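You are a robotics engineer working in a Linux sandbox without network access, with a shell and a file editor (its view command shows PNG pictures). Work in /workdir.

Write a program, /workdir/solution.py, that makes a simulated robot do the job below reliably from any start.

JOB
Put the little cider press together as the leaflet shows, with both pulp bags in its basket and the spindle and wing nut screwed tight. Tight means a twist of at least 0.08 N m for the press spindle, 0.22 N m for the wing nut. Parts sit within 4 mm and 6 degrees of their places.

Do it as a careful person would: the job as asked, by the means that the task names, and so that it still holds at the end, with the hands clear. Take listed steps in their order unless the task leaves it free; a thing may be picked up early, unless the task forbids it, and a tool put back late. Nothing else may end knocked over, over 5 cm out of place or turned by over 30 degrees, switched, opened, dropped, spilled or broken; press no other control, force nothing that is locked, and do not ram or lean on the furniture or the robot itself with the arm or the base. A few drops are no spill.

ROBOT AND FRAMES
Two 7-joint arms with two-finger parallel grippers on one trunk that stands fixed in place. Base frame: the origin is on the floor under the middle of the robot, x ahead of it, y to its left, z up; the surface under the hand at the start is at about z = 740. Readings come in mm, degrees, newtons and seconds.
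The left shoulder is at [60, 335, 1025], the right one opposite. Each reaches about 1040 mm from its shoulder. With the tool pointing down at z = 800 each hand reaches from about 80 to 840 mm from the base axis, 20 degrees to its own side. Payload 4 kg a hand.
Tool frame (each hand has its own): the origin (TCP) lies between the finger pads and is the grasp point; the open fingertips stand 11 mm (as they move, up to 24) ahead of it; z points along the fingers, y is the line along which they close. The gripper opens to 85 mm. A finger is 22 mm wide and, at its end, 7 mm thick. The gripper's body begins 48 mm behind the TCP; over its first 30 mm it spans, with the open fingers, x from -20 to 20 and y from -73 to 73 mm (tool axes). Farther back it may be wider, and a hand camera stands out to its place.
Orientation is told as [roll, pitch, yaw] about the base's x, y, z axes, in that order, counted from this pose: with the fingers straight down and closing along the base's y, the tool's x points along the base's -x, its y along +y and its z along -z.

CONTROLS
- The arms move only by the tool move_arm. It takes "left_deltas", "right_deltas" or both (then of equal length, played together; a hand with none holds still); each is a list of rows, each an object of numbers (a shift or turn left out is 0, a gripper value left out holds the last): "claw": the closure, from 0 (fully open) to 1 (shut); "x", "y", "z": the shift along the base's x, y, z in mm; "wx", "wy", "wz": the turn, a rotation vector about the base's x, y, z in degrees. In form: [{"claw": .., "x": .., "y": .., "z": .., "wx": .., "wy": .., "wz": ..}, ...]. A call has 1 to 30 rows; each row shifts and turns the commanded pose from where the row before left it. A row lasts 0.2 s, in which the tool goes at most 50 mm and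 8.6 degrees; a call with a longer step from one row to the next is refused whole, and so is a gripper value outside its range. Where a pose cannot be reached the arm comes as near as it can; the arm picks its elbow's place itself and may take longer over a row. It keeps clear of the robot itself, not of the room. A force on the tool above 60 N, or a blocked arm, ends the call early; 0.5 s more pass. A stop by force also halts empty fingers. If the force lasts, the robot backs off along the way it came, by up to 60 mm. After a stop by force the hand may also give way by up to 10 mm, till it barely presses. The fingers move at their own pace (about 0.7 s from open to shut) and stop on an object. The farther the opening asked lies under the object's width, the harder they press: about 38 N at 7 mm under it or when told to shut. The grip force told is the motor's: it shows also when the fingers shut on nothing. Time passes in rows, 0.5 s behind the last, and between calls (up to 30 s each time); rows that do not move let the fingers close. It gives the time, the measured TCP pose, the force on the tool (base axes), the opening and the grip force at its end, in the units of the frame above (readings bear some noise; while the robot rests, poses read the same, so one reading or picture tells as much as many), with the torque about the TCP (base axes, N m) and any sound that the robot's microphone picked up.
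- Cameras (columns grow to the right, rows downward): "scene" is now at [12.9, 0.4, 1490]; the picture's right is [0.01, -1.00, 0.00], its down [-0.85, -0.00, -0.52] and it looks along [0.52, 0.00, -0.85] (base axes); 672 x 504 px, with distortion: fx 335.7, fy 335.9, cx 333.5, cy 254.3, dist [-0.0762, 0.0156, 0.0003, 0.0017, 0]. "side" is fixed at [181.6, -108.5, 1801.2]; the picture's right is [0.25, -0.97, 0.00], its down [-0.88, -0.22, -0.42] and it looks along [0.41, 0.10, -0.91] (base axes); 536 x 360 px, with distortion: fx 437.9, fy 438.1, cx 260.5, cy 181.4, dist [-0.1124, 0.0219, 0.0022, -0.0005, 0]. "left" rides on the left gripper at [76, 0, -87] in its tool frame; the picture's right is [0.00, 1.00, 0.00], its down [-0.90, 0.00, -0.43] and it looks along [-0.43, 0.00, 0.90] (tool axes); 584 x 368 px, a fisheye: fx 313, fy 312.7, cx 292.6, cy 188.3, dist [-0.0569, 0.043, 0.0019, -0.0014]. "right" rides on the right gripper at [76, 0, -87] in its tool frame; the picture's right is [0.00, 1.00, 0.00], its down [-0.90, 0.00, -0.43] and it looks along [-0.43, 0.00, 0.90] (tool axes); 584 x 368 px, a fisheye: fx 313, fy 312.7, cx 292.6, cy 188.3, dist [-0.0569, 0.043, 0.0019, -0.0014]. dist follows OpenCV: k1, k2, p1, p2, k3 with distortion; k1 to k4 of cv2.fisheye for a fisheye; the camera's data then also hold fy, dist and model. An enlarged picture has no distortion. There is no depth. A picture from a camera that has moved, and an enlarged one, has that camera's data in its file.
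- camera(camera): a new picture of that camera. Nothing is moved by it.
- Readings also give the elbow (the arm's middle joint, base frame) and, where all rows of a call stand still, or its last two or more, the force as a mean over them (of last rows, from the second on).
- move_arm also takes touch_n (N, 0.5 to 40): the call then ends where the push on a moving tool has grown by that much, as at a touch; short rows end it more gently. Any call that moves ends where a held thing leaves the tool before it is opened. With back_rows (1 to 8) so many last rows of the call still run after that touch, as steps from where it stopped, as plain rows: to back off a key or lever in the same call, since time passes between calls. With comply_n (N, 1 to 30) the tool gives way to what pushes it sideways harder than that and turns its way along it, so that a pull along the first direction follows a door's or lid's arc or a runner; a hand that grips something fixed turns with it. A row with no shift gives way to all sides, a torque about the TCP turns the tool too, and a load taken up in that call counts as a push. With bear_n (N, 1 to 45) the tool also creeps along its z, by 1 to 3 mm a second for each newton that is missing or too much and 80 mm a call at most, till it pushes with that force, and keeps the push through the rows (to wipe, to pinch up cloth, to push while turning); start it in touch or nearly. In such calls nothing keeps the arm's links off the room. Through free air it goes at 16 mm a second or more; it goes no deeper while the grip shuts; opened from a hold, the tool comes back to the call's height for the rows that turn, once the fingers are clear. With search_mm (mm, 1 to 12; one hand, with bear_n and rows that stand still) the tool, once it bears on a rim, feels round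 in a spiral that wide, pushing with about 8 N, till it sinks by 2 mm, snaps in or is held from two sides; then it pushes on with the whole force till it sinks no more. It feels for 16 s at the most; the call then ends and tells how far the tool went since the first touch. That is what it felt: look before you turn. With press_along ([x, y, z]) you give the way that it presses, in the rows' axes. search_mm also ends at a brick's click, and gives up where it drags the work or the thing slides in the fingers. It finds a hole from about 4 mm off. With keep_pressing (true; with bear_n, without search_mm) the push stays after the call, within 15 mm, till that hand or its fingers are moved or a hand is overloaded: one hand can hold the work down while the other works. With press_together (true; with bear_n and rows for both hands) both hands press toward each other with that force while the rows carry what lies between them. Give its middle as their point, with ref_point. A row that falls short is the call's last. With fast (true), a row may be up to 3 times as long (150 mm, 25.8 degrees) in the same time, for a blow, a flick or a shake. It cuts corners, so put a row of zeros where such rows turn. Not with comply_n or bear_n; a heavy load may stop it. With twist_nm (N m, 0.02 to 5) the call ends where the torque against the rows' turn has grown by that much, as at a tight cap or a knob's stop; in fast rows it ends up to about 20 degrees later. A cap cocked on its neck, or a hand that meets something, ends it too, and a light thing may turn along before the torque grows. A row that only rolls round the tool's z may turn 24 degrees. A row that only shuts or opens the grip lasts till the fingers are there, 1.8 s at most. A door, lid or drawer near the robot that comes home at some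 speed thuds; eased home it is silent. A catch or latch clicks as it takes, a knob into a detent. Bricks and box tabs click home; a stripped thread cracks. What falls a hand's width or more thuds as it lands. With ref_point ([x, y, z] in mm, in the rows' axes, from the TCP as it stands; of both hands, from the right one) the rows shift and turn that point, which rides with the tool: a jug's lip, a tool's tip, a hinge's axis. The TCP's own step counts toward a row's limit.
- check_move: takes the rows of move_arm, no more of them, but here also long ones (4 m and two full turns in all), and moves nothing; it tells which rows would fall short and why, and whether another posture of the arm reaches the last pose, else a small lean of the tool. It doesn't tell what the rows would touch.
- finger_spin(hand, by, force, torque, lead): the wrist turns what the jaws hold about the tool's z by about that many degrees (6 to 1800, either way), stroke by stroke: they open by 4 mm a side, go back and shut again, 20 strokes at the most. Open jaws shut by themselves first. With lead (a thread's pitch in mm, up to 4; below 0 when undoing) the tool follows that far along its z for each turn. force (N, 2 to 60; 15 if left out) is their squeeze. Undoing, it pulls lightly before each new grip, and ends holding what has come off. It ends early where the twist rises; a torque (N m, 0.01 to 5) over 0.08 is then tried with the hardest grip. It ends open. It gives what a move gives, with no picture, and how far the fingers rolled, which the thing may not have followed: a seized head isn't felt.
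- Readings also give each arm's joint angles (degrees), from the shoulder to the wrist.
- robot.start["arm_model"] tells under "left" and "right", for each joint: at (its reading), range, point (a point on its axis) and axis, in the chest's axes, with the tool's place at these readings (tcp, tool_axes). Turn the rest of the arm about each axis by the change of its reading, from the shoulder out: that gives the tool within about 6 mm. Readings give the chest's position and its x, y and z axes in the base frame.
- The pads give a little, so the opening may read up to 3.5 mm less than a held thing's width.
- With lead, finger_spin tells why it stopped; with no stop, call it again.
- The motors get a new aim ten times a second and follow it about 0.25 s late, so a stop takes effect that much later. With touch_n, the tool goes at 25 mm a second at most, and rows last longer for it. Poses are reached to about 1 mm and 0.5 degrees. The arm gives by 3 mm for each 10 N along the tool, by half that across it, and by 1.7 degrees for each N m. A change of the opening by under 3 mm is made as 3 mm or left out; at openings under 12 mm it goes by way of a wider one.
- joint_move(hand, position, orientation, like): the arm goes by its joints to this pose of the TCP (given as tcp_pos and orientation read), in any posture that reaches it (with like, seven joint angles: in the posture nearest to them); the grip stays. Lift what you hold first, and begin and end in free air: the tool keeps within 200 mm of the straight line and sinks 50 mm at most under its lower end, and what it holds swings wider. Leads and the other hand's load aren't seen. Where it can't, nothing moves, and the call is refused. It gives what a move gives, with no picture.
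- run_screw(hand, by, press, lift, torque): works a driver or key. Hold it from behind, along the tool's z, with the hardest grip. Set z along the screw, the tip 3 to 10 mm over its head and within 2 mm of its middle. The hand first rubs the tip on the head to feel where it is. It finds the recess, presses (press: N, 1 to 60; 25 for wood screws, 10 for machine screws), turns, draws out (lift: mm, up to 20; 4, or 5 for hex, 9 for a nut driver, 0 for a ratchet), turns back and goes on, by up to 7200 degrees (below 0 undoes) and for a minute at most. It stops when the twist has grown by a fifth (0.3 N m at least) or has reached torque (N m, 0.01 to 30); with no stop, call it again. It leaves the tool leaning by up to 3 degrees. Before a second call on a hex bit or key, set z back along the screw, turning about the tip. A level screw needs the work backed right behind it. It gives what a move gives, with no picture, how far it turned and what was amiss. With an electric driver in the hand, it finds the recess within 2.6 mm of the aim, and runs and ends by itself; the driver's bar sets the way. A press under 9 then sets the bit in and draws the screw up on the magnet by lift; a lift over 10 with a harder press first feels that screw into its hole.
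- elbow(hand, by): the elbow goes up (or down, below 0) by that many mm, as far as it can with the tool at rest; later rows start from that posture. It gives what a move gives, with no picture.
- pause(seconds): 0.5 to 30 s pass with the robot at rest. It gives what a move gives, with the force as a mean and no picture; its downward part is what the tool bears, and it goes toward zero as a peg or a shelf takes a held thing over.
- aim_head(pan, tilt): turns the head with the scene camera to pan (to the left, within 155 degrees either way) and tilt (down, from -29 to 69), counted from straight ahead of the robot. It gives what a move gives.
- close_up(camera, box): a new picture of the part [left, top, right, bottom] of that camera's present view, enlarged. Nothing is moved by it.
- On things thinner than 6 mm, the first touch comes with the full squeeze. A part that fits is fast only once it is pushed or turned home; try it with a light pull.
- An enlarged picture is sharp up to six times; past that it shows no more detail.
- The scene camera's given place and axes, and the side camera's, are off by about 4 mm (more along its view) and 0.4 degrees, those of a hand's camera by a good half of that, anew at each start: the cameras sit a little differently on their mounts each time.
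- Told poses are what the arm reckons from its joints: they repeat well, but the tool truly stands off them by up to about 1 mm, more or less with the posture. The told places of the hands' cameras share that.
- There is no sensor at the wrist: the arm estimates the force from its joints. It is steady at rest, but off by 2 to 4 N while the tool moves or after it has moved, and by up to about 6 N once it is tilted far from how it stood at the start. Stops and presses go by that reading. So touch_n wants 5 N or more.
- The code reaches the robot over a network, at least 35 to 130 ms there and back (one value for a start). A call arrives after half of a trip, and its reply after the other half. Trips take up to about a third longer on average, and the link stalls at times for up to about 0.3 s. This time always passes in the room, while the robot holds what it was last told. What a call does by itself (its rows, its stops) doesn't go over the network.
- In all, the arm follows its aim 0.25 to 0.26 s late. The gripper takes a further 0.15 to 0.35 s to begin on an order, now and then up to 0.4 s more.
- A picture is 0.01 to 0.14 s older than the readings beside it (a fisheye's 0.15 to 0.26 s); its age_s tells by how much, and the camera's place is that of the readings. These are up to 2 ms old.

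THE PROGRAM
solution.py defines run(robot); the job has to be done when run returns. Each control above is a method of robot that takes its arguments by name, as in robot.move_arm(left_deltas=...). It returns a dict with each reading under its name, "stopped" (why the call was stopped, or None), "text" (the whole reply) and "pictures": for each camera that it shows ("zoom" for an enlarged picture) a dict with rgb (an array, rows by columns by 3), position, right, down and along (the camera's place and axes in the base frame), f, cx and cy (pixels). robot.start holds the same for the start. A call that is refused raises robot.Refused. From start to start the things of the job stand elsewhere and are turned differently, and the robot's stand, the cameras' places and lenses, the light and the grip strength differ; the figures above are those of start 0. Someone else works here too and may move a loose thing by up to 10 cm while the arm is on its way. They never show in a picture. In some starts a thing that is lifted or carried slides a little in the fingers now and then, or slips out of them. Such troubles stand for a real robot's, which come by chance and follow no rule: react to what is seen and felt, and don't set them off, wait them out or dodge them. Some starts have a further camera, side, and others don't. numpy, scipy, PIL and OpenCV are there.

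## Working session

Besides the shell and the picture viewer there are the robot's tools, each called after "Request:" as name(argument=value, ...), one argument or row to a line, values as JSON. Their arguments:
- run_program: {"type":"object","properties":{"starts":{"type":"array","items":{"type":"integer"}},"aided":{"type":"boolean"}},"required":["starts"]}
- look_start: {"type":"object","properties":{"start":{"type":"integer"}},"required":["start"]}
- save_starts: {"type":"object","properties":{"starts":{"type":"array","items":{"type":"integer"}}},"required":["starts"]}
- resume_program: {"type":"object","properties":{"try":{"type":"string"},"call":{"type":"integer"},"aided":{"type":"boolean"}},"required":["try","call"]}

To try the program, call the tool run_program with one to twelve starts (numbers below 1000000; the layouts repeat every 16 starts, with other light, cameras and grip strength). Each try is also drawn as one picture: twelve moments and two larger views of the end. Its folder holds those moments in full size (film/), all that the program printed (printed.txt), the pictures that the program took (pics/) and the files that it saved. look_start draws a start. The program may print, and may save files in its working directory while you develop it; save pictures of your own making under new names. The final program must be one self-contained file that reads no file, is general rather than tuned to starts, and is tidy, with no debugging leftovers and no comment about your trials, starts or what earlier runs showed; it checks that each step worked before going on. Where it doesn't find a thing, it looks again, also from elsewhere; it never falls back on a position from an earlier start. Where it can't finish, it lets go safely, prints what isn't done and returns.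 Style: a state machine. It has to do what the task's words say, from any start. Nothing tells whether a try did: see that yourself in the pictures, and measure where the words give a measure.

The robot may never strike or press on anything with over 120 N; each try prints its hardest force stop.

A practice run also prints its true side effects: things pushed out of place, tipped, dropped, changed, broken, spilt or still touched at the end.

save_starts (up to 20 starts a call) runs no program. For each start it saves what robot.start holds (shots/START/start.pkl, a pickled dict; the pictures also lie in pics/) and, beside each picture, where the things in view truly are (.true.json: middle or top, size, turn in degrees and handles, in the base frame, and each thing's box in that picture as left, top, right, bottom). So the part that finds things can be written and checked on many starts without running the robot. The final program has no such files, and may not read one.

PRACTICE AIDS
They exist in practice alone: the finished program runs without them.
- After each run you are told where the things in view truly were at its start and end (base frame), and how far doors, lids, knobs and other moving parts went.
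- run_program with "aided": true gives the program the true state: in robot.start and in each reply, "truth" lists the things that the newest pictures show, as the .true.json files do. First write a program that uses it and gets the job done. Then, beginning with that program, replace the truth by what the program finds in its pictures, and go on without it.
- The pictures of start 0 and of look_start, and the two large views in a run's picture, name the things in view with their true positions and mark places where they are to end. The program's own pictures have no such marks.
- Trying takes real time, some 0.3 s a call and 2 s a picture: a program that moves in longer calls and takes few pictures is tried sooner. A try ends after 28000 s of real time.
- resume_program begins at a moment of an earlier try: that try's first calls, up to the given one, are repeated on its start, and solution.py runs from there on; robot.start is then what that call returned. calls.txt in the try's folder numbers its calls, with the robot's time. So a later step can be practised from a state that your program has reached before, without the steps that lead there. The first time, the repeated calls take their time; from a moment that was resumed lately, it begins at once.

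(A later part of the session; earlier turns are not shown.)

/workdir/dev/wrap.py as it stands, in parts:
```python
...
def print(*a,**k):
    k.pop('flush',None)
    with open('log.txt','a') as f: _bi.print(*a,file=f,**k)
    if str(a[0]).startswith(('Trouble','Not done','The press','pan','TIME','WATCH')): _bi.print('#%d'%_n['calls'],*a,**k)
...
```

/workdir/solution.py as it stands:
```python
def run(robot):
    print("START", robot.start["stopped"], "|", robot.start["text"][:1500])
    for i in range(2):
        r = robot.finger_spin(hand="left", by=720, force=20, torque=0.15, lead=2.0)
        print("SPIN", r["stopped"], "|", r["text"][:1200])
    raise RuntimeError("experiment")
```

Request:
resume_program(
  try="039_start105",
  call=330,
)

```text
start 105: the program crashed; ended at 732 s after 2 calls; force stops 0; side effects: none; picture: runs/040_start105/film.png
truly, at the start (base frame, mm): cider press pan middle [622.0, 63.0, 767.0], turned -12.0 degrees; oak stave middle [466.0, 385.0, 805.0], turned -90.0 degrees; oak stave middle [466.0, 335.0, 805.0], turned -90.0 degrees; oak stave middle [466.0, 285.0, 805.0], turned -90.0 degrees; oak stave middle [466.0, 235.0, 805.0], turned -90.0 degrees; oak stave middle [521.0, 385.0, 805.0], turned -90.0 degrees; oak stave middle [521.0, 335.0, 805.0], turned -90.0 degrees; oak stave middle [521.0, 285.0, 805.0], turned -90.0 degrees; oak stave middle [521.0, 235.0, 805.0], turned -90.0 degrees; basket hoop middle [684.0, 411.0, 749.0], turned 56.0 degrees; pulp bag middle [647.0, -216.0, 792.0], turned 115.0 degrees; half round board middle [427.0, -193.0, 753.0], turned 180.0 degrees; pressing block middle [741.0, -234.0, 752.0], turned 160.0 degrees; pulp bag middle [773.0, -71.0, 792.0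], turned 2.0 degrees; half round board middle [508.0, -325.0, 753.0], turned -85.0 degrees; pressing block middle [525.0, -210.0, 752.0], turned 30.0 degrees
truly, at the end (base frame, mm): cider press pan middle [622.0, 63.0, 767.0], turned -12.0 degrees; oak stave middle [570.0, 65.0, 835.0], turned -80.0 degrees; oak stave middle [615.0, 129.0, 835.0], turned -170.0 degrees; oak stave middle [634.0, 21.0, 835.0], turned -170.0 degrees; oak stave middle [669.0, 44.0, 835.0], turned -125.0 degrees; oak stave middle [579.0, 106.0, 835.0], turned -125.0 degrees; oak stave middle [593.0, 30.0, 835.0], turned -35.0 degrees; oak stave middle [656.0, 119.0, 835.0], turned -35.0 degrees; oak stave middle [678.0, 84.0, 835.0], turned -80.0 degrees; basket hoop middle [624.0, 75.0, 888.0], turned 43.0 degrees; pulp bag middle [647.0, -216.0, 792.0], turned 115.0 degrees; half round board middle [427.0, -193.0, 753.0], turned 180.0 degrees; pressing block middle [741.0, -234.0, 752.0], turned 160.0 degrees; pulp bag middle [773.0, -71.0, 792.0], turned 2.0 degrees; half round board middle [508.0, -325.0, 753.0], turned -85.0 degrees; pressing block middle [525.0, -210.0, 752.0], turned 30.0 degrees
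bow: [40.9, -325.0, 1444.9]
chest position: [-0.1, -0.0, 1024.8]
chest axes: [[1.0, 0.0, 0.0], [0.0, 1.0, 0.0], [0.0, 0.0, 1.0]]
head pan, tilt: [0.1, 52.1]
fingers rolled: 700.0
strokes: 7
stopped: it turns too hard, or the strokes slip, at about 0.12 N m
SPIN the twist at the wrist rose to the torque asked for | t: 720.9
left_tcp_pos: [624.4, 75.0, 939.5]
left_orientation: [0.1, 1.3, 120.9]
left_wrist_force: [1.1, 2.1, 0.4]
left_mean force: [0.9, 1.97, 0.42]
left_wrist_torque: [-0.46, 0.17, 0.04]
left_opening: 22.1
left_finger_force: 0.1
left_joint angles: [20.0, 47.1, -9.1, 55.0, 6.0, 77.2, 31.6]
left_elbow: [350.9, 230.0, 1312.1]
right_tcp_pos: [319.9, -450.3, 1060.4]
right_orientation: [0.2, 0.0, -59.6]
right_wrist_force: [-1.1, 0.1, -0.3]
right_mean force: [-1.14, 0.03, -0.35]
right_wrist_torque: [0.02, -0.12, -0.01]
right_opening: 85.1
right_finger_force: 0.1
right_joint angles: [-30.6, -2.6, -5.1, 106.4, -0.4, 76.1, 145.9]
right_elbow: [40.9, -325.0, 1444.9]
chest position: [-0.1, -0.0, 1024.8]
chest axes: [[1.0, 0.0, 0.0], [0.0, 1.0, 0.0], [0.0, 0.0, 1.0]]
head pan, tilt: [0.1, 52.1]
fingers rolled: 18.0
strokes: 2
stopped: the twist at the wrist rose to the torque asked for
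SPIN the twist at the wrist rose to the torque asked for | t: 732.4
left_tcp_pos: [624.4, 74.9, 939.5]
left_orientation: [0.0, 1.3, 117.5]
left_wrist_force: [0.4, 1.0, -0.2]
left_mean force: [0.47, 0.91, -0.16]
left_wrist_torque: [-0.13, 0.1, 0.03]
left_opening: 22.1
left_finger_force: 0.0
left_joint angles: [19.7, 47.2, -9.9, 54.9, 6.6, 77.4, 34.7]
left_elbow: [351.9, 231.1, 1311.0]
right_tcp_pos: [319.9, -450.3, 1060.4]
right_orientation: [0.2, 0.0, -59.6]
right_wrist_force: [-1.2, 0.1, -0.3]
right_mean force: [-1.14, 0.08, -0.29]
right_wrist_torque: [0.0, -0.13, -0.02]
right_opening: 85.1
right_finger_force: 0.1
right_joint angles: [-30.6, -2.6, -5.1, 106.4, -0.4, 76.1, 145.9]
right_elbow: [40.9, -325.0, 1444.9]
chest position: [-0.1, -0.0, 1024.8]
chest axes: [[1.0, 0.0, 0.0], [0.0, 1.0, 0.0], [0.0, 0.0, 1.0]]
head pan, tilt: [0.1, 52.1]
fingers rolled: 2.0
strokes: 2
stopped: the twist at the wrist rose to the torque asked for
Traceback (most recent call last):
  File "solution.py", line 6, in run
    raise RuntimeError("experiment")
RuntimeError: experiment
```

```bash
cd /workdir && cp /tmp/solution_run039.py solution.py && cat > dev/judge.py <<'EOF'
"""Reads lines: start | pan yaw | 8 stave xy | then (kind x y yaw)*"""
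import sys, numpy as np
NOM = dict(g=(25.0, 0), o=(25.0, 0), k=(0, 21.5))
for line in open(sys.argv[1]):
    if not line.strip(): continue
    s, yaw, st, parts = line.split('|')
    yaw = float(yaw); axis = np.array(st.split(), float).reshape(-1, 2).mean(0)
    c, n = np.cos(np.radians(yaw)), np.sin(np.radians(yaw))
    out = []
    for p in parts.split(';'):
        k, x, y, a = p.split(); d = np.array([float(x), float(y)]) - axis
        u, v = d @ [c, n], d @ [-n, c]
        e = (abs(u) - NOM[k][0], v) if k != 'k' else (u, abs(v) - NOM[k][1])
        da = (float(a) - yaw + 90) % 180 - 90
        flag = '!!' if np.hypot(*e) > 4 or abs(da) > 6 else '?' if np.hypot(*e) > 3.2 or abs(da) > 4.5 else ''
        out.append(f"{k}({e[0]:+.1f},{e[1]:+.1f},{da:+.0f}){flag}")
    print(s, ' '.join(out))
EOF
cat > /tmp/r039.txt <<'EOF'
104|-16|632 70 534 97 582 158 595 49 643 111 545 137 555 60 622 147|g 613 98 -17;g 564 110 165;o 564 111 164;o 612 97 -15;k 594 124 -15;k 583 82 165
106|79|528 133 429 152 471 217 493 109 536 174 436 193 452 117 513 209|g 487 187 79;g 477 139 -101;o 478 139 -101;o 488 189 79;k 503 159 79;k 461 168 79
107|114.4|637 234 597 248 544 192 639 156 601 139 562 154 559 231 654 196|g 586 215 116;g 610 172 -58;o 609 170 -65;o 588 217 114;k 619 203 115;k 580 185 114
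108|71|498 148 401 181 453 239 493 225 511 187 416 220 420 142 459 129|g 446 161 -109;g 466 207 70;o 464 207 71;o 447 159 -109;k 435 191 -108;k 476 177 -108
109|-89|630 66 529 63 600 94 631 23 561 -8 558 94 530 21 602 -7|g 580 18 -89;g 579 68 92;o 580 18 -89;o 580 68 91;k 602 43 -89;k 558 42 91
110|-83|656 95 555 82 623 120 661 53 594 15 581 115 561 40 635 20|g 606 94 95;g 613 43 -83;o 611 43 -83;o 605 92 97;k 629 70 97;k 586 65 -83
111|-1|547 179 445 181 476 252 518 251 547 221 446 222 475 150 516 150|g 472 201 -180;g 521 200 0;o 520 199 -1;o 471 201 179;k 497 223 -1;k 496 179 -1
112|-172|481 -7 548 33 582 8 588 -34 507 27 488 -49 522 -74 563 -68|g 561 -20 5;g 508 -25 -171;o 509 -25 -172;o 559 -18 8;k 532 0 8;k 537 -42 8
113|-92|563 148 462 150 494 221 533 119 564 190 463 192 491 120 536 220|g 511 145 -93;g 515 195 88;o 513 195 88;o 513 145 -92;k 491 170 89;k 534 169 89
114|83|594 85 633 153 662 47 695 73 599 127 621 52 674 148 700 115|g 645 75 -96;g 651 125 84;o 651 123 83;o 646 76 -98;k 669 97 83;k 627 102 83
115|165|542 57 443 83 465 46 506 36 552 98 454 123 490 144 531 134|g 474 97 165;g 524 86 -11;o 474 97 166;o 522 83 -14;k 493 70 -14;k 503 111 -15
EOF
python3 dev/judge.py /tmp/r039.txt; ls runs/039_start107/pics | wc -l; ls runs/039_start107/pics | sed -n 1,10p; grep -n "finger_spin" runs/039_start107/calls.txt; cat src/c_parts.py
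```

```text
104 g(+0.1,+1.3,-1) g(+0.3,-0.6,+1) o(+0.6,+0.3,+0) o(-0.6,+0.1,+1) k(-0.3,-0.4,+1) k(+0.7,+0.8,+1)
106 g(-0.5,-0.1,+0) g(-0.4,+0.6,+0) o(-0.6,-0.4,+0) o(+1.6,-0.7,+0) k(+0.0,-0.4,+0) k(+0.9,+0.3,+0)
107 g(-0.2,+3.2,+2) g(-0.7,-0.9,+8)!! o(+0.7,+0.8,+1) o(+0.8,+0.5,-0) k(+0.2,+0.4,+1) k(-0.1,-0.5,-0)
108 g(+0.0,+2.4,+0) g(-0.0,-1.6,-1) o(-0.7,+0.3,+0) o(+1.6,+0.8,+0) k(-0.2,+1.0,+1) k(-0.1,-0.7,+1)
109 g(+0.2,-0.6,+0) g(-0.2,-0.7,+1) o(+0.2,-0.6,+0) o(-0.3,+0.3,+0) k(+0.6,+0.4,+0) k(+0.9,+0.6,+0)
110 g(+1.6,+1.0,-2) g(-0.1,+1.7,+0) o(-0.3,-0.3,+0) o(-0.3,-0.2,+0) k(+0.0,-0.6,+0) k(-0.2,+0.9,+0)
111 g(-0.7,-0.2,+1) g(-0.2,-0.3,+1) o(-1.2,-1.3,+0) o(+0.3,-0.2,+0) k(+0.4,+0.8,+0) k(+0.1,+0.3,+0)
112 g(+0.9,+3.1,-3)? g(+2.2,+0.7,+1) o(+1.2,+0.9,+0) o(-0.8,+0.9,+0) k(-0.0,-0.8,+0) k(+0.9,+0.1,+0)
113 g(+0.1,-1.4,-1) g(+0.0,+0.9,+0) o(-0.0,-1.1,+0) o(-0.0,+0.6,+0) k(+0.8,+0.7,+1) k(+0.3,-0.7,+1)
114 g(+0.1,-0.8,+1) g(+0.3,-0.7,+1) o(-1.7,-0.9,+0) o(-1.0,-1.7,-1) k(-0.3,+0.5,+0) k(-0.5,-1.2,+0)
115 g(-0.2,-0.5,+0) g(+1.3,-2.8,+4) o(-0.2,-0.5,+1) o(+0.1,+0.6,+1) k(-0.5,-0.8,+1) k(+0.5,-0.0,+0)
410
000_left.json
000_left.png
000_right.json
000_right.png
000_scene.json
000_scene.png
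000_side.json
000_side.png
007_scene.json
007_scene.png
331:331 557.3 s finger_spin
332:332 615.0 s finger_spin
333:333 672.1 s finger_spin
334:334 692.9 s finger_spin


# ---------------------------------------------------------------- the parts, each in a frame at its foot

TOOL_DOWN = np.diag([-1.0, 1.0, -1.0])
SOCKET_RADIUS = 55.3
SOCKET_BEARINGS = [22.5 + 45 * k for k in range(8)]
PAN_FLOOR, PAN_TOP, HOOP_TOP, SPINDLE_TOP = 36.0, 54.0, 157.0, 204.5
SPINDLE_LENGTH = 182.0
BAG_FLAT, BAG_HEIGHT = -17.5, 104.0
ALL_ROUND = tuple(range(0, 360, 30))


def fingertip(opening):
    """How far the fingertips stand ahead of the TCP."""
    return float(np.interp(opening, [12, 25, 42, 64, 85], [24, 23.6, 22, 17.7, 11]))


@dataclass(frozen=True)
class Grip:
    """Where the fingertips meet a part, the hand's yaw and pitch there, and the part's width between the pads."""
    tip: tuple
    yaw: float
    width: float
    gap: float = 8.0
    pitch: float = 0.0

    @property
    def opening(self):
        return self.width + 2 * self.gap

    @property
    def tool(self):
        """The tool in the part's frame."""
        axes = turn([0, self.pitch, 0]) @ turn_z(self.yaw) @ TOOL_DOWN
        return Pose(self.tip - axes[:, 2] * fingertip(self.width), axes)

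    def centred(self, pose, tool):
        """A part's pose once the pads have turned and slid it into their middle."""
        tip, closing = pose(self.tip), tool.R[:, 1]
        twist = wrap(bearing(closing) - bearing(pose.R @ heading(self.yaw + 90)), 180)
        return pose.turned_about(tip, UP * twist).shifted(closing * ((tool.p - tip) @ closing))


def both_ways(tip, yaw, width, gap=8.0):
    return [Grip(tip, yaw + half_turn, width, gap) for half_turn in (0, 180)]


def slanted(height, depths, width, gap):
    """Grips on a part that lies on its back or front; the fingertips reach so deep past its middle."""
    return [Grip((side * (11 * heading(pitch)[0] - depth), 0, height), 90 + 90 * side, width, gap, side * pitch)
            for side, depth in zip((1, -1), depths) for pitch in (40, 50, 60)]


def lying(height, rolls):
    """Poses in which a part lies along x, rolled about its length; at a roll of 180 its front is up."""
    return [Pose(UP * height, turn([roll, 0, 0]) @ turn([0, 90, 0])) for roll in rolls]


class Kind:
    """A sort of thing.

    shape is its outline and bulk the room it takes; paint tells how much a colour is like its own; it looks the
    same after a turn by period (0: it is round); grips serve to put it into the press, spare grips only to move it.
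    It stands at rest, or lies in one of the falls once it has toppled.
    """

    def __init__(self, name, shape, paint, period, bulk=None, grips=(), spare_grips=(), lift=15.0, rest=Pose(),
                 falls=()):
        self.name, self.shape, self.paint, self.period = name, shape, paint, period
        self.grips, self.spare_grips, self.lift = list(grips), list(spare_grips), lift
        self.rest, self.falls = rest, list(falls)
        self.bulk = bulk or [prism for prism in shape if prism.solid]
        self.corners = np.vstack([prism.corners for prism in self.bulk])
        self.middle = (self.corners.min(0) + self.corners.max(0)) / 2
        self.radius = float(np.linalg.norm(self.corners - self.middle, axis=1).max())
        self.skin = skin(self.bulk, 7)

    @property
    def turns(self):
        return tuple(range(0, 360, self.period)) if self.period else ALL_ROUND


def red_paint(light, warm, red):
    return ramp(red - 0.5 * warm, 0.12, 0.28)


def wood_paint(light, warm, red):
    return ramp(warm, 0.2, 0.4) * ramp(red - 0.5 * warm, 0.08, 0.02)


def pale_paint(light, warm, red):
    return ramp(warm, 0.08, 0.2) * ramp(warm, 0.85, 0.65) * ramp(red - 0.5 * warm, 0.02, -0.03)


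def walnut_paint(light, warm, red):
    return ramp(warm, 0.1, 0.22) * ramp(red - 0.5 * warm, -0.05, -0.01) * ramp(red - 0.5 * warm, 0.25, 0.15)


def brass_paint(light, warm, red):
    return ramp(warm, 0.35, 0.7) * ramp(red - 0.5 * warm, -0.02, -0.1)


def iron_paint(light, warm, red):
    return ramp(light, -0.35, -0.65) * ramp(warm, 0.3, 0.15)


SOCKETS = [Prism(turned(wall, angle), PAN_FLOOR, PAN_TOP, 2.5, foot=False, contrast=(1, 0, 0.5))
           for angle in SOCKET_BEARINGS for wall in (
    rectangle(60.7, 64.0, -20.2, 20.2), rectangle(46.6, 49.9, -17.2, 17.2),
    rectangle(49.9, 60.7, 17.6, 20.2), rectangle(49.9, 60.7, -20.2, -17.6))]
RIM = [Prism(circle(94, 96), 28, 52, 4, solid=False, contrast=(0, 0, 1.3))]
SPOUT = Prism(rectangle(-17, 17, -118, -93), 30, 46, contrast=(0, 0, 1.3))
RACK_SLOTS = [Pose.at(x, y, 6) for x in (27.5, -27.5) for y in (-75, -25, 25, 75)]
IN_HOLDER = Pose.at(z=4)

PAN = Kind("pan", RIM + [SPOUT], red_paint, 360, bulk=[Prism(circle(94, 24), 24, PAN_TOP), SPOUT])
LEAFLET = Kind("leaflet", [Prism([[0, 0], [170, 0], [158, 278]], -215, 215, 6)], None, 360,
               rest=Pose(R=turn([90, 0, 0])))
RACK = Kind("rack", [Prism(rectangle(-50, 50, -105, 105), 0, 26, 4)], wood_paint, 180)
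HOLDER = Kind("spindle holder", [Prism(rectangle(-22, 22, -22, 22), 0, 40)], wood_paint, 90)
STAVE = Kind("stave", [Prism(rectangle(-5, 5, -17, 17), 0, 115.5, 1, most=12),
                       Prism(rectangle(-3.4, 3.4, -15.4, 15.4), 115.5, 118, 0.7, foot=False, creases=True, most=10)],
             wood_paint, 180, bulk=[Prism(rectangle(-5, 5, -17, 17), 0, 118)], grips=both_ways((0, 0, 88), 90, 10, 7),
             spare_grips=slanted(70, [3.5], 34, 8), lift=28, falls=lying(5, [180]))
HOOP = Kind("hoop", [Prism(circle(67.5, 72), 0, 18.5, 4, solid=False, creases=True),
                     Prism(circle(53.5, 72), 15, 18.5, 4, hole=True, creases=True)],
            iron_paint, 0,
            bulk=[Prism(turned(np.vstack([arc(67.5, -10, 10, 3), arc(53.5, 10, -10, 2)]), angle), 0, 18.5)
                  for angle in range(0, 360, 20)],
            grips=[grip for angle in ALL_ROUND
                   for grip in both_ways((*(60.5 * heading(angle))[:2], 7.5), angle + 90, 13.5)])
SPINDLE = Kind("spindle", [Prism(circle(7, 24), 13.5, SPINDLE_LENGTH - 2, 2),
                           Prism(circle(5, 24), 3, SPINDLE_LENGTH, 2)],
               None, 0, grips=[Grip((0, 0, SPINDLE_LENGTH - 32), angle, 14, 10) for angle in ALL_ROUND], lift=42)
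HALF_MOON = np.vstack([arc(43.6, -69.6, 69.6, 13) - [26.5, 0], [[-17, 34.5], [-17, -34.5]]])
BAG_TOP = [Prism(HALF_MOON, 100.5, 101.7, 2, contrast=(1, 0, 0))]
BAG = Kind("pulp bag", [Prism(HALF_MOON, 4, 101.7)], pale_paint, 360,
           bulk=[Prism(np.vstack([arc(44.5, -70, 70, 9) - [26.8, 0], [[-17.7, 35], [-17.7, -35]]]), 0, BAG_HEIGHT)],
           grips=both_ways((-9, 0, 80), 0, 82, 1.6), falls=lying(17.8, [180, 10, -10]),
           spare_grips=both_ways((0, 0, 78), 90, 35, 12) + slanted(60, [16.2, 2], 82, 1.6))
BOARD = Kind("board", [Prism(arc(47.6, -88.8, 88.8, 25), 0, 12), Prism(rectangle(15.5, 45.5, -6, 6), 12, 27, 2)],
             pale_paint, 360, grips=both_ways((31, 0, 14), 0, 12),
             spare_grips=both_ways((31, 0, 16), 0, 12, 6) + both_ways((30.5, 0, 16), 90, 30, 6))
BLOCK = Kind("block", [Prism(rectangle(-28, 28, -11, 11), 0, 24, 2)], walnut_paint, 180,
             grips=both_ways((0, 0, 9), 90, 56, 7), spare_grips=both_ways((0, 0, 6), 0, 22, 10))
WASHER = Kind("washer", [Prism(circle(28.5), 0, 8, 2.5, solid=False, creases=True),
                         Prism(circle(9.3, 24), 7, 8, 2, hole=True, creases=True)],
              None, 0, bulk=[Prism(circle(28.5, 16), 0, 8)],
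              grips=[Grip((0, 0, 1.8), angle, 57) for angle in ALL_ROUND])
NUT = Kind("wing nut", [Prism(circle(16, 36), 0, 24, 2), Prism(circle(7.2, 24), 12, 24, 2, hole=True)] + [
    Prism(turned(rectangle(inner, outer, -4.2, 4.2), angle), low, high, 2) for angle in (0, 180)
    for inner, outer, low, high in ((15, 27, 4, 27), (27, 39, 8, 32), (39, 50, 14, 34.5))],
    brass_paint, 180, grips=both_ways((0, 0, 6), 0, 32, 9))


def stocked_rack(slots):
    """The rack as it looks with staves in these slots."""
    staves = [Prism(rectangle(-5, 5, -17, 17) + slot.p[:2], 26, 123) for slot in slots]
    return Kind("rack", RACK.shape + staves, wood_paint, 180 if len(slots) == len(RACK_SLOTS) else 360)


@dataclass(eq=False)
class Seat:
    """A part's place in the pan's frame.

    The part waits at hover above it, which it nears from the side if aside is given, and is let go at release.
    """
    kind: Kind
    pose: Pose
    hover: float
    release: float = 0.0
    aside: tuple = (0, 0, 0)


def leaflet_steps():
    """The seats in the leaflet's order; those of one step may be filled in any order."""
    return [
        [Seat(STAVE, Pose.at(yaw=angle) * Pose.at(SOCKET_RADIUS, 0, PAN_FLOOR), 22) for angle in SOCKET_BEARINGS],
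        [Seat(HOOP, Pose.at(z=HOOP_TOP - 18.5), 22, release=8)],
        [Seat(SPINDLE, Pose.at(z=SPINDLE_TOP - SPINDLE_LENGTH), 36, release=11)],
        [Seat(BAG, Pose.at(27 * s, 0, PAN_FLOOR, 90 - 90 * s), 126, release=42.5, aside=(16 * s, 0, 0))
         for s in (1, -1)],
        [Seat(BOARD, Pose.at(0.6 * s, 0, 140, 90 - 90 * s), 22, aside=(16 * s, 0, 0)) for s in (1, -1)],
        [Seat(BLOCK, Pose.at(0, 21.5 * s, 152), 20, aside=(0, 16 * s, 0)) for s in (1, -1)],
        [Seat(WASHER, Pose.at(z=176), 33)],
        [Seat(NUT, Pose.at(z=184), 25, release=17)]]


class Thing:
    """A thing at its place. With a carrier (the rack, the holder, the pan or a hand) it moves as that does."""

    def __init__(self, kind, pose, carrier=None):
        self.kind, self.seat = kind, None
        self.put(pose, carrier)

    def put(self, pose, carrier=None):
        self.carrier, self.local = carrier, carrier.pose.inverse() * pose if carrier else pose

    @property
    def pose(self):
        return self.carrier.pose * self.local if self.carrier else self.local

    @property
    def middle(self):
        return self.pose(self.kind.middle)

    @property
    def corners(self):
        return self.pose(self.kind.corners)

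    @property
    def toppled(self):
        return self.pose.tilt > 60 and bool(self.kind.falls)

    @property
    def body(self):
        return self.kind.bulk, self.pose
```

```bash
cd /workdir && cat src/e_search.py; cat dev/vis.py | head -60
```

```text
# ---------------------------------------------------------------- finding things

WORK_AREA = rectangle(240, 960, -640, 640)
SURE = 1.0


def gap_to(things, points):
    """How near the points come to any of the things, up to 60 mm."""
    gaps = np.full(len(points), 60.0)
    for thing in things:
        close = np.flatnonzero(((points - thing.middle) ** 2).sum(1) < (thing.kind.radius + 60) ** 2)
        local = thing.pose.inverse()(points[close])
        beyond = np.maximum(thing.kind.corners.min(0) - local, local - thing.kind.corners.max(0)).max(1) > 40
        close, local = close[~beyond], local[~beyond]
        for prism in thing.kind.bulk if len(close) else ():
            gaps[close] = np.minimum(gaps[close], prism.distance(local))
    return gaps


class Search:
    """Looks in an enlarged picture for things that stand on a level, beside things that are known."""

    def __init__(self, view, level, known=()):
        self.view, self.level, self.known = view, level, list(known)
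        scale = view.pixels_per_mm(view.on_level(view.size / 2, level))
        self.small = view.reduced(min(1.0, 1.1 / scale))
        self.scale = scale * self.small.focal[0] / view.focal[0]
        self.covered = np.zeros(self.small.rgb.shape[:2], np.uint8)
        for prisms, pose in view.screens + [thing.body for thing in known]:
            self.covered |= self.small.silhouette(prisms, pose)

    def take(self, *things):
        """Counts more things as known."""
        for thing in things:
            self.known.append(thing)
            self.covered |= self.small.silhouette(*thing.body)

    def standing(self, kind, rest, middle, yaw):
        pose = Pose.at(yaw=yaw) * rest
        return pose.shifted(flat(middle - pose(kind.middle)) + UP * self.level)

    def paint(self, kind):
        margin = cv2.dilate(self.covered, np.ones((3, 3))) > 0
        return np.where(margin, 0, kind.paint(*self.small.colours())).astype(np.float32)

    def patches(self, kind, rest, paint):
        """The middles and sizes of the patches that have the kind's colour."""
        mask = cv2.morphologyEx((paint > 0.5).astype(np.uint8), cv2.MORPH_OPEN, np.ones((3, 3)))
        boxes = cv2.connectedComponentsWithStats(mask)[2][1:]
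        for x, y, width, height, area in sorted(boxes, key=lambda box: -box[4])[:30]:
            middle = self.small.on_level((x + width / 2, y + height / 2), self.level + rest(kind.middle)[2])
            whole = self.small.silhouette(kind.bulk, self.standing(kind, rest, middle, 0)).sum()
            if inset(WORK_AREA, middle) > -60 and area > 0.15 * whole:
                yield middle, max(width, height) / self.scale / 2

    def matches(self, kind, rest, paint, middle, reach, yaws):
        """For each yaw, where near the middle the silhouette covers the colour best, and how well."""
        anchor = self.small.project(middle)
        half, slack = int(kind.radius * self.scale * 1.4) + 8, int(reach * self.scale) + 1
        corner = np.round(anchor).astype(int) - half
        window = np.float32([[1, 0, slack - corner[0]], [0, 1, slack - corner[1]]]), (2 * (half + slack),) * 2
        colour = cv2.warpAffine(paint, *window)
        hopeful = cv2.warpAffine(paint + 0.4 * self.covered.astype(np.float32), *window, borderValue=0.4)
        for yaw in yaws:
            pose = self.standing(kind, rest, middle, yaw)
            inside, muted = (self.small.silhouette(prisms, pose, corner, (2 * half, 2 * half))
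                             for prisms in (kind.bulk, [prism for prism in kind.shape if prism.mute]))
            ring = cv2.dilate(inside, np.ones((11, 11))) - cv2.dilate(inside, np.ones((3, 3)))
            inside, ring = inside > muted, ring > muted
            scores = sum(weight * cv2.matchTemplate(image, mask.astype(np.float32), cv2.TM_CCORR) / max(mask.sum(), 1)
                         for weight, image, mask in ((1, hopeful, inside), (-0.8, colour, ring)))
            _, score, _, place = cv2.minMaxLoc(scores)
            yield pose.shifted(self.small.on_level(anchor + place - slack, middle[2]) - middle), score

    def dark_spots(self, height):
        """Where small dark spots lie on grey ground."""
        light, warm, _ = self.small.colours()
        dark = cv2.GaussianBlur(light, (0, 0), 12 * self.scale) - cv2.GaussianBlur(light, (0, 0), 2.5 * self.scale)
        dark[(self.covered > 0) | (cv2.GaussianBlur(warm, (0, 0), 4 * self.scale) > 0.15)] = 0
        rows, columns = np.nonzero((dark == cv2.dilate(dark, np.ones((21, 21)))) & (dark > 0.1))
        order = np.argsort(-dark[rows, columns])
        points = self.small.on_level(np.c_[columns, rows][order], self.level + height)
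        return [point for point in points if inset(WORK_AREA, point) > 0][:30]

    def guesses(self, kind, rest, near, yaws):
        """Poses from which to fit a kind's outline, each with a score for its colour."""
        def scattered(point, score):
            points = [point, *around(point, 7)[:8], *around(point, 15)[:8]]
            return [(self.standing(kind, rest, point, 0), score) for point in points]

        if near is not None and not kind.period:
            return scattered(near, 0.45)
        if kind.paint is None:
            return [(self.standing(kind, rest, point, 0), 0.45) for point in self.dark_spots(kind.middle[2])]
        paint, guesses = self.paint(kind), []
        for middle, reach in self.patches(kind, rest, paint) if near is None else [(near, 22)]:
            guesses += sorted(self.matches(kind, rest, paint, middle, reach, yaws), key=lambda g: -g[1])[:4]
        guesses = [guess for guess in sorted(guesses, key=lambda g: -g[1])[:8] if guess[1] > 0.3]
        if kind.period:
            return guesses
        return [guess for pose, score in guesses[:3] for guess in scattered(pose(kind.middle), score)]

    def leaflet(self):
        """The leaflet's foot is a long straight step from the table to bright paper. Gives its pose, if any."""
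        light, covered = self.small.colours()[0], self.covered.astype(np.float32)
        grid = np.moveaxis(np.mgrid[520:1080:3, -600:750:3, 0:1].astype(float), 0, -1)[:, :, 0]
        feet = [(None, -np.inf)]
        for yaw in np.arange(-21, 22, 1.5):
            points = Pose.at(z=self.level, yaw=yaw)(grid)
            pixels = self.small.project(points)
            tone = sample(light, pixels)
            behind, before = np.roll(tone, -2, 0), np.roll(tone, 2, 0)
            step = ramp(behind - before, 0.05, 0.25) * ramp(behind, -0.1, 0.1) * (before > -2.5)
            step = np.where(sample(covered, pixels) > 0, 0.5, step).astype(np.float32)[2:-2]
            shares, points = 1.6 * cv2.blur(step, (140, 1)) - 0.7 * cv2.blur(step, (164, 1)), points[2:-2]
            scores = np.where(shares > 0.6, shares - points[..., 0] / 1000, -np.inf)
            place = np.unravel_index(scores.argmax(), scores.shape)
            feet.append((Pose.at(*points[place], yaw) * LEAFLET.rest, scores[place]))
        return best(feet)[0]

    def table_front(self, nearest):
        """The x of the table's front edge: the first long line before the nearest thing, or else that thing's x."""
        points = np.moveaxis(np.mgrid[nearest + 10:nearest - 150:-2.5, -350:351:10, 0:1], 0, -1)[:, :, 0]
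        light = sample(self.view.tones(), self.view.project(points + UP * self.level))[..., 0]
        lines = np.flatnonzero(np.median(np.abs(light[2:] - light[:-2]), 1) > 0.05)
        return points[lines[0] + 1, 0, 0] if len(lines) else nearest

    def find(self, kind, near=None, yaws=None, rests=None, shunned=()):
        """The best sighting of a kind, away from the shunned points, and its score, which is 2 if flawless."""
        yaws = np.arange(0, max(kind.period, 1), 12) if yaws is None else yaws
        view = copy.copy(self.view)
        view.screens = view.screens + [thing.body for thing in self.known]
        reaches = (5, 3, 2) if self.small.size[0] > 0.7 * view.size[0] else (5, 3, 1.5, 0.8)
        sightings = [(None, 0.0)]
        for guess, score in [guess for rest in rests or [kind.rest] for guess in self.guesses(kind, rest, near, yaws)]:
            pose, share = fit(view, kind.shape, guess, (6, 6, 0, 0, 0, 8 * bool(kind.period)), reaches)
            thing = Thing(kind, pose)
            overlap = (gap_to(self.known, pose(kind.skin)) < 2).mean()
            if inset(WORK_AREA, thing.middle) > 0 and all(norm(thing.middle - point) > 20 for point in shunned):
                sightings.append((thing, score + share - 3 * max(overlap - 0.03, 0)))
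        return best(sightings)


def match_pan(view, shape, pose, depths=(0,)):
    """The pan's pose by its rim and its shape as built, from a guess that may be 20 mm and 20 degrees off."""
    rim = RIM + [replace(prism, mute=True) for prism in shape]
    rough = fit(view, rim, pose, (20, 20, 0, 0, 0, 0), (22, 14, 8, 5))[0]
    spreads = (6, 6, 8 * (len(depths) > 1), 0, 0, 8)
    fits = []
    for start, yaw, depth in itertools.product((rough, pose), (0, -9, 9, -18, 18), depths):
        guess = start.shifted(depth * unit(view.eye - start.p)) * Pose.at(yaw=yaw)
        fits.append(fit(view, shape, guess, spreads))
        if fits[-1][1] > 0.85:
            break
    return best(fits)


def match_load(view, kind, hold, pushed):
    """A held part's pose in the tool's frame, from the pose that it had there before."""
    pads = Pose.at(z=10)
    down = view.tool.R.T @ -UP

    def attempt(start, slide, tilt):
        guess = start.turned_about(pads.p, (0, tilt, 0)).shifted(slide * unit(down * [1, 0, 1]))
        pose, share = fit(view, kind.shape, view.tool * guess, (0.7, 0.2, 1, 0.2, 0.3 + 0.7 * bool(tilt), 0.3),
                          (2, 1.2, 0.7), view.tool * pads, unseen=0.7, swell=0.5)
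        return view.tool.inverse() * pose, share - 0.04 * bool(slide) - 0.06 * bool(tilt)

    found, share = best(attempt(hold, slide, 0) for slide in range(0, 28, 2))
    if pushed or share < 0.7 or kind is BAG:
        tilted = [attempt(start, slide, tilt) for start in (hold, found) for slide in (0, -3)
                  for tilt in (-16, -13, *range(-10, 11, 2), 13, 16)]
        found, share = best([(found, share)] + tilted)
    # Its rounded edges make a bag seem a little nearer to the camera than it is.
    return found.shifted(vec(-0.9, 0, 0)) if kind is BAG else found


def match_seated(view, kind, place, axis):
    """A part's pose in or near its place, where it may have slid round the press's axis or, failing that, aside."""
    shape, give = (BAG_TOP, 3) if kind is BAG else (kind.shape, 1)
    spreads = (give, give, 1, 0.5, 0.5, 2 * give * bool(kind.period))

    def attempt(angle, shift):
        guess = place.turned_about(axis, UP * angle).shifted(shift)
        pose, share = fit(view, shape, guess, spreads, (2 + give, 1.5, 0.8), swell=0.4)
        return pose, share - 0.05 * bool(angle) - 0.1 * any(shift)

    angles = (0, -4, 4, -8, 8, -12, 12, -17, 17, -22, 22) if kind in (BAG, BOARD, BLOCK, NUT) else (0,)
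    found = best(attempt(angle, np.zeros(3)) for angle in angles)
    if found[1] < 0.75 and kind is NUT:
        found = best([found] + [attempt(angle, np.zeros(3)) for angle in range(-90, 90, 5)])
    if found[1] < 0.65 and kind in (BOARD, BLOCK):
        shifts = np.vstack([around(np.zeros(3), radius)[:8] for radius in (5, 10)])
        found = best([found] + [attempt(angle, shift) for angle in (0, -8, 8) for shift in shifts])
    return found


def face_spout(views, pose):
    """The pan's pose, turned by whole sockets so that its spout lies where the views show red."""
    def redness(guess):
        points = guess([(x, y, 44) for x in (-12, 0, 12) for y in (-103, -108, -113)])
        paints = [red_paint(*sample(np.dstack(view.colours()), view.project(points)).T)[view.shows(points)]
                  for view in views]
        return np.concatenate(paints + [[0.3]]).mean()

    return max((pose * Pose.at(yaw=45 * k) for k in range(8)), key=redness)


def adjust_mount(sightings, pan, pan_spreads):
    """How a hand's camera truly sits, and the pan's pose, from views of its sockets."""
    edges = [Edges(view, SOCKETS, pose, 0.8) for view, pose in sightings]
    spreads = np.r_[2.5, 2.5, 6, 0.25, 0.25, 0.25, pan_spreads]

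    def misses(step):
        return np.concatenate([e.misses(pan.nudged(step[6:]), e.view.told.nudged(step[:6])) * e.weights for e in edges])

    step = solve(misses, spreads, 5.0)
    if np.median(np.abs(misses(step))) > 0.8:
        raise Trouble("the views of the pan do not agree")
    return step[:6], pan.nudged(step[6:])
import sys,pickle,glob
for f in sorted(glob.glob('/workdir/src/[a-z]_*.py')): exec(compile(open(f).read(),f,'exec'))
def load(f): return pickle.load(open(f,'rb'))
def draw(view,prisms,pose,im=None,col=(0,255,0),sc=1):
    if im is None: im=cv2.resize(view.rgb[:,:,::-1],None,fx=sc,fy=sc,interpolation=cv2.INTER_CUBIC).copy()
    P,_,_,_=contour(prisms,pose,view.eye); P=pose(P); P=P[view.shows(P)]
    for u in view.project(P): cv2.circle(im,tuple(np.round(((u+.5)*sc-.5)*16).astype(int)),14,col,-1,cv2.LINE_AA,4)
    return im
def ps(p): return '(%.1f %.1f %.1f yaw %.1f tilt %.1f)'%(*p.p,p.yaw,p.tilt)
def ortho(v,pose,z,half,sc,gain=1.,grid=10):
    n=int(2*half*sc); g=(np.arange(n)+.5)/sc-half; u,w=np.meshgrid(g,-g)
    im=sample(v.rgb,v.project(pose(np.dstack([u,w,np.full_like(u,z)]))))[:,:,::-1]
    im=np.clip(im*float(gain),0,255).astype(np.uint8).copy()
    if grid:
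        for x in np.arange(-int(half//grid)*grid,half,grid):
            for y in np.arange(-int(half//grid)*grid,half,grid): cv2.circle(im,(int((x+half)*sc),int((half-y)*sc)),1 if (x and y) else 2,(0,255,0),-1)
    return im
def tri(obs):
    A=np.zeros((3,3));b=np.zeros(3)
    for v,uv in obs:
        d=unit(v.on_level(uv,v.eye[2]-100)-v.eye); M=np.eye(3)-np.outer(d,d); A+=M;b+=M@v.eye
    return np.round(np.linalg.solve(A,b),1)
def loadvw(f):
    d,bodies=pickle.load(open(f,'rb'))
    def dec(x):
        if isinstance(x,tuple) and len(x)==3 and isinstance(x[0],str) and x[0]=='P': return Pose(x[1],x[2])
        if isinstance(x,tuple) and len(x)==2 and isinstance(x[0],str) and x[0]=='Q':
            q=Prism.__new__(Prism); q.levels=[]; q.__dict__.update(x[1]); return q
        if isinstance(x,tuple) and len(x)==2 and isinstance(x[0],str) and x[0]=='V':
            w=View.__new__(View); w.__dict__.update({k:dec(y) for k,y in x[1].items()}); return w
        if isinstance(x,list): return [dec(y) for y in x]
        return x
    v=View.__new__(View); v.twins=[]; v.__dict__.update({k:dec(x) for k,x in d.items()})
    return v,dec(bodies)
def rnd(x,n=1): return np.round(np.array(x,float),n).tolist()
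import json
def truth(s):
    out=[]
    for t in json.load(open(f'/workdir/shots/{s%16}/pics/000_scene.true.json'))['things']:
        n=[k for k in ('pan','stave','hoop','bag','board','block') if k in t['name']][0]
        p=Pose.at(t['centre'][0],t['centre'][1],t['foot_top_z'][0],t['yaw']+(90 if n=='stave' else 0))
        if n=='pan': p=p*Pose.at(0,12)
        if n=='board': p=p*Pose.at(-24)
        out.append((n,p))
    return out
KINDS={k.name:k for k in (PAN,LEAFLET,RACK,HOLDER,STAVE,HOOP,SPINDLE,BAG,BOARD,BLOCK,WASHER,NUT)}
def state(f):
    name,tree=pickle.load(open(f,'rb')); memo={}
    def dec(t):
        if t is None: return None
        k=t[0]
        if k=='ref': return memo[t[1]]
        if k=='K': return KINDS[t[1]]
        if k=='L': return None
        if k=='set': return {dec(x) for x in t[1]}
        if k=='list': return [dec(x) for x in t[1]]
        if k=='tuple': return tuple(dec(x) for x in t[1])
        if k=='raw': return t[1]
        c=globals()[t[2]]; o=memo[t[1]]=c.__new__(c)
        for a,v in t[3].items(): o.__dict__[a]=dec(v)
```

```bash
cd /workdir && ls runs/039_start107/pics/*.png | sed 's/.*\///' | awk -F_ '$1>334 && $1<600' | tr '\n' ' '; cat runs/039_start107/pics/$(ls runs/039_start107/pics | grep zoom.json | sed -n 100p); sed -n 1,330p src/b_vision.py
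```

```text
335_zoom.png 336_zoom.png 337_zoom.png 338_zoom.png 339_zoom.png 340_zoom.png 343_zoom.png 344_zoom.png 355_zoom.png 357_zoom.png 358_zoom.png 382_zoom.png 385_scene.png 386_zoom.png 387_zoom.png 388_zoom.png 389_zoom.png 390_zoom.png 391_zoom.png 394_zoom.png 408_zoom.png 410_zoom.png 411_zoom.png 425_zoom.png 427_zoom.png 430_zoom.png 441_zoom.png 443_zoom.png 452_zoom.png 466_zoom.png 468_zoom.png 469_zoom.png 485_zoom.png 487_zoom.png 498_zoom.png 501_zoom.png 504_scene.png 505_zoom.png 506_zoom.png 507_zoom.png 508_zoom.png 509_zoom.png 510_zoom.png 514_zoom.png 522_zoom.png 524_zoom.png 525_zoom.png 536_zoom.png 544_zoom.png 552_zoom.png 554_zoom.png 564_zoom.png 576_zoom.png 578_zoom.png 579_zoom.png 590_zoom.png 593_scene.png 594_zoom.png 595_zoom.png 596_zoom.png 597_zoom.png 598_zoom.png 599_zoom.png {"position": [689.4, 264.8, 1062.7], "right": [0.4131, -0.9107, 0.0026], "down": [-0.8227, -0.3719, 0.43], "along": [-0.3906, -0.1797, -0.9029], "f": 846.6, "cx": 285.8, "cy": 325.4, "age_s": 0.237}
# ---------------------------------------------------------------- pictures

NO_MOUNT_ERROR = np.zeros(6)


class View:
    """A picture with its camera. The frame's axes are the picture's right, down and depth.

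    Screens are bodies that hide what lies behind them. Twins are the same view with the hand elsewhere; an edge
    counts only if they show it too, as they do for a thing in the fingers.
    """

    def __init__(self, picture, mount=NO_MOUNT_ERROR, screens=()):
        axes = np.array([picture["right"], picture["down"], picture["along"]], float).T
        self.told = Pose(picture["position"], Rotation.from_matrix(axes).as_matrix())
        self.frame = self.told.nudged(mount)
        self.focal = vec(picture["f"], picture.get("fy", picture["f"]))
        self.middle = vec(picture["cx"], picture["cy"])
        self.model, self.dist = picture.get("model"), picture.get("dist")
        self.rgb = np.asarray(picture["rgb"])
        self.size = vec(self.rgb.shape[1], self.rgb.shape[0])
        self.screens, self.twins = list(screens), []
        self.cache = {}

    @property
    def eye(self):
        return self.frame.p

    def project(self, points, frame=None):
        frame = frame or self.frame
        local = (np.asarray(points, float) - frame.p) @ frame.R
        xy = local[..., :2] / np.maximum(local[..., 2:], 1e-3)
        r = np.linalg.norm(xy, axis=-1, keepdims=True) + 1e-9
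        if self.model == "fisheye":
            a = np.arctan(r)
            xy = xy / r * a * (1 + sum(k * a ** (2 * i + 2) for i, k in enumerate(self.dist)))
        elif self.model:
            k1, k2, p1, p2, k3 = self.dist
            x, y, r = xy[..., :1], xy[..., 1:], r.clip(0, 1.8)
            xy = xy * (1 + k1 * r ** 2 + k2 * r ** 4 + k3 * r ** 6) + np.concatenate(
                [2 * p1 * x * y + p2 * (r * r + 2 * x * x), p1 * (r * r + 2 * y * y) + 2 * p2 * x * y], -1)
        return xy * self.focal + self.middle

    def on_level(self, pixels, z):
        """Where the rays of an enlarged picture's pixels meet the height z."""
        xy = (np.asarray(pixels, float) - self.middle) / self.focal
        rays = np.concatenate([xy, np.ones_like(xy[..., :1])], -1) @ self.frame.R.T
        return self.eye + rays * ((z - self.eye[2]) / rays[..., 2:])

    def pixels_per_mm(self, point):
        return self.focal[0] / max((point - self.eye) @ self.frame.R[:, 2], 1)

    def inside(self, pixels, margin=2):
        return ((pixels >= margin) & (pixels <= self.size - 1 - margin)).all(-1)

    def shows(self, points):
        return self.inside(self.project(points)) & ~hidden(self.screens, points, self.eye, 1.5)

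    def tones(self):
        """Lightness, warmth and redness, on a scale that shade and exposure only shift."""
        if "tones" not in self.cache:
            smooth = cv2.GaussianBlur(self.rgb.astype(np.float32), (0, 0), 1.0)
            r, g, b = np.moveaxis(np.log(smooth + 12), 2, 0)
            self.cache["tones"] = np.dstack([0.4 * r + 0.45 * g + 0.15 * b, r - b, r - g])
        return self.cache["tones"]

    def colours(self):
        """The three tones, counted from those of the grey table."""
        if "colours" not in self.cache:
            tones = self.tones()[::4, ::4].reshape(-1, 3)
            tones = tones[tones[:, 0] > np.percentile(tones[:, 0], 85) - 0.7]
            grey = tones[tones[:, 1] < np.percentile(tones[:, 1], 15) + 0.1]
            self.cache["colours"] = np.moveaxis(self.tones() - np.median(grey, 0), 2, 0)
        return self.cache["colours"]

    def clutter(self, spots, radius):
        """How sharp the edges are that the picture shows within a radius of each spot."""
        if "edges" not in self.cache:
            slopes = np.gradient(cv2.GaussianBlur(self.tones(), (0, 0), 1.5), axis=(0, 1))
            self.cache["edges"] = cv2.dilate(np.linalg.norm(np.dstack(slopes), axis=2), np.ones((11, 11)))
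        disc = np.vstack([np.c_[circle(share * radius, 20), np.zeros(20)] for share in (0.2, 0.4, 0.6, 0.8, 1)])
        return sample(self.cache["edges"], self.project(spots[:, None] + disc)).max(1)

    def reduced(self, factor):
        """The same enlarged picture with fewer pixels."""
        view = copy.copy(self)
        view.rgb = cv2.resize(self.rgb, None, fx=factor, fy=factor, interpolation=cv2.INTER_AREA)
        view.focal, view.middle = self.focal * factor, (self.middle + 0.5) * factor - 0.5
        view.size, view.cache = vec(*view.rgb.shape[1::-1]), {}
        return view

    def silhouette(self, prisms, pose, corner=(0, 0), size=None):
        """The pixels that a shape covers, in the whole picture or in a part of it."""
        mask = np.zeros(np.array(self.size if size is None else size, int)[::-1], np.uint8)
        for prism in prisms:
            pixels = (self.project(pose(prism.corners)) - corner).clip(-9000, 9000)
            cv2.fillConvexPoly(mask, cv2.convexHull(np.round(pixels * 8).astype(np.int32)), 1, shift=3)
        return mask


def sample(image, pixels):
    """The image's values at an array of pixels whose last axis holds column and row."""
    points = pixels.reshape(-1, 2).astype(np.float32)
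    padded = np.zeros((-(-max(len(points), 1) // 1024) * 1024, 2), np.float32)
    padded[:len(points)] = points
    values = cv2.remap(image, padded.reshape(-1, 1024, 2), None, cv2.INTER_LINEAR, borderMode=cv2.BORDER_REPLICATE)
    return values.reshape(len(padded), -1)[:len(points)].reshape(pixels.shape[:-1] + image.shape[2:])


def edge_normals(view, pose, points, tangents, outward):
    """The pixels of outline points and the directions out of the shape there."""
    pixels = view.project(pose(points))
    normals = unit((view.project(pose(points + tangents)) - pixels)[:, ::-1] * [1, -1])
    side = ((view.project(pose(points + 0.5 * outward)) - pixels) * normals).sum(1)
    return pixels, normals * np.where(side < 0, -1, 1)[:, None]


def edge_strength(slopes, contrasts):
    """How much the changes of tones on the way out of a shape look like its edge."""
    known = (-slopes * contrasts).sum(-1).clip(0)
    return np.where(contrasts.any(-1), known, np.linalg.norm(slopes * vec(1, 1.3, 1.3), axis=-1))


class Edges:
    """The edges that a view shows near the outline of a shape, within reach mm."""

    def __init__(self, view, prisms, pose, reach, floor=0.012):
        outline = contour(prisms, pose, view.eye)
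        use = view.shows(pose(outline[0]))
        self.count = len(use)
        points, tangents, outward, contrasts = (column[use] for column in outline)
        self.view, self.in_view = view, len(points)
        self.scale = view.pixels_per_mm(pose(points.mean(0)) if len(points) else pose.p)
        pixels, normals = edge_normals(view, pose, points, tangents, outward)
        span = max(reach * self.scale, 2.0)
        offsets = np.arange(-np.ceil(span) - 1, np.ceil(span) + 1.1, 0.5)
        lines = pixels[:, None] + normals[:, None] * offsets[:, None]
        beside = normals[:, None, ::-1] * [1, -1]
        profiles = [sum(sample(twin.tones(), lines + k * beside) for k in (-3, -1.5, 0, 1.5, 3)) / 5
                    for twin in [view, *view.twins]]
        strength = edge_strength(np.gradient(profiles, 0.5, axis=2), contrasts[:, None]).min(0)
        before, here, after = strength[:, :-2], strength[:, 1:-1], strength[:, 2:]
        peaks = (here >= before) & (here > after) & (here > floor)
        best = (peaks * np.sqrt(here) * np.exp(-0.7 * (offsets[1:-1] / span) ** 2)).argmax(1)
        rows = np.arange(len(points))
        a, b, c, found = before[rows, best], here[rows, best], after[rows, best], peaks[rows, best]
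        shift = offsets[best + 1] + 0.25 * (a - c) / np.minimum(a - 2 * b + c, -1e-9)
        self.points, self.normals = points[found], normals[found]
        self.pixels = (pixels + normals * shift[:, None])[found]
        self.weights = np.sqrt(np.minimum(b[found] / (4 * floor), 1))

    def misses(self, pose, frame=None):
        """How far the shape's outline lies beside the edges, in mm."""
        return ((self.view.project(pose(self.points), frame) - self.pixels) * self.normals).sum(1) / self.scale


def solve(misses, spreads, softness, start=None):
    """The step that makes the misses small, heeding little those far over the softness.

    A spread is how far that part of the step may well go.
    """
    spreads = np.asarray(spreads, float)
    free = np.diag(spreads)[spreads > 0]
    x = np.zeros(len(free)) if start is None else start[spreads > 0] / spreads[spreads > 0]
    for _ in range(2):
        here = misses(x @ free)
        slopes = np.array([misses(x @ free + 0.001 * way) - here for way in free]) / 0.001
        base = here - x @ slopes
        for _ in range(12):
            weighted = slopes / (softness ** 2 + (base + x @ slopes) ** 2)
            x = np.linalg.solve(weighted @ slopes.T + np.eye(len(x)), -weighted @ base)
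    return x @ free


ON_LEVEL = (20, 20, 0, 0, 0, 20)


def fit(view, prisms, pose, spreads=ON_LEVEL, reaches=(5, 3, 1.5, 0.8), pivot=None, unseen=None, swell=0.0):
    """Lays a shape's outline on the edges in a view. Gives the pose and the share of the outline that is met.

    The spreads count in the pivot's frame, which is level and lies at the shape's origin unless given; swell is the
    spread of the outline itself. What is out of sight is left out of the share, or counts as met by the part unseen.
    """
    pivot = pivot or Pose(pose.p)
    local, step = pivot.inverse() * pose, None
    for reach in reaches:
        edges = Edges(view, prisms, pose, reach)
        if len(edges.points) < 8:
            return pose, 0.0
        step = solve(lambda s: (edges.misses(pivot.nudged(s[:6]) * local) + s[6]) * edges.weights,
                     (*spreads, swell), reach / 3, step)
        pose = pivot.nudged(step[:6]) * local
    met = edges.weights @ (np.abs(edges.misses(pose) + step[6]) < max(0.7, 1.3 / edges.scale))
    if unseen is None:
        return pose, float(met / max(edges.in_view, 0.25 * edges.count))
    return pose, float((met + unseen * (edges.count - edges.in_view)) / edges.count)


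def best(fits):
    return max(fits, key=lambda result: result[1])


def mosaic(tiles):
    """One picture from enlarged pictures that a resting camera took."""
    f = min(tile["f"] for tile in tiles)
    scaled = [cv2.resize(np.asarray(t["rgb"]), None, fx=f / t["f"], fy=f / t["f"], interpolation=cv2.INTER_AREA)
              for t in tiles]
    corners = np.array([np.round(0.5 - (vec(t["cx"], t["cy"]) + 0.5) * f / t["f"]) for t in tiles], int)
    low = corners.min(0)
    width, height = (corners + [image.shape[1::-1] for image in scaled]).max(0) - low
    rgb = np.zeros((height, width, 3), np.uint8)
    for (x, y), image in zip(corners - low, scaled):
        rgb[y:y + image.shape[0], x:x + image.shape[1]] = image
    return dict(tiles[0], rgb=rgb, f=f, fy=f, cx=-low[0], cy=-low[1])
```

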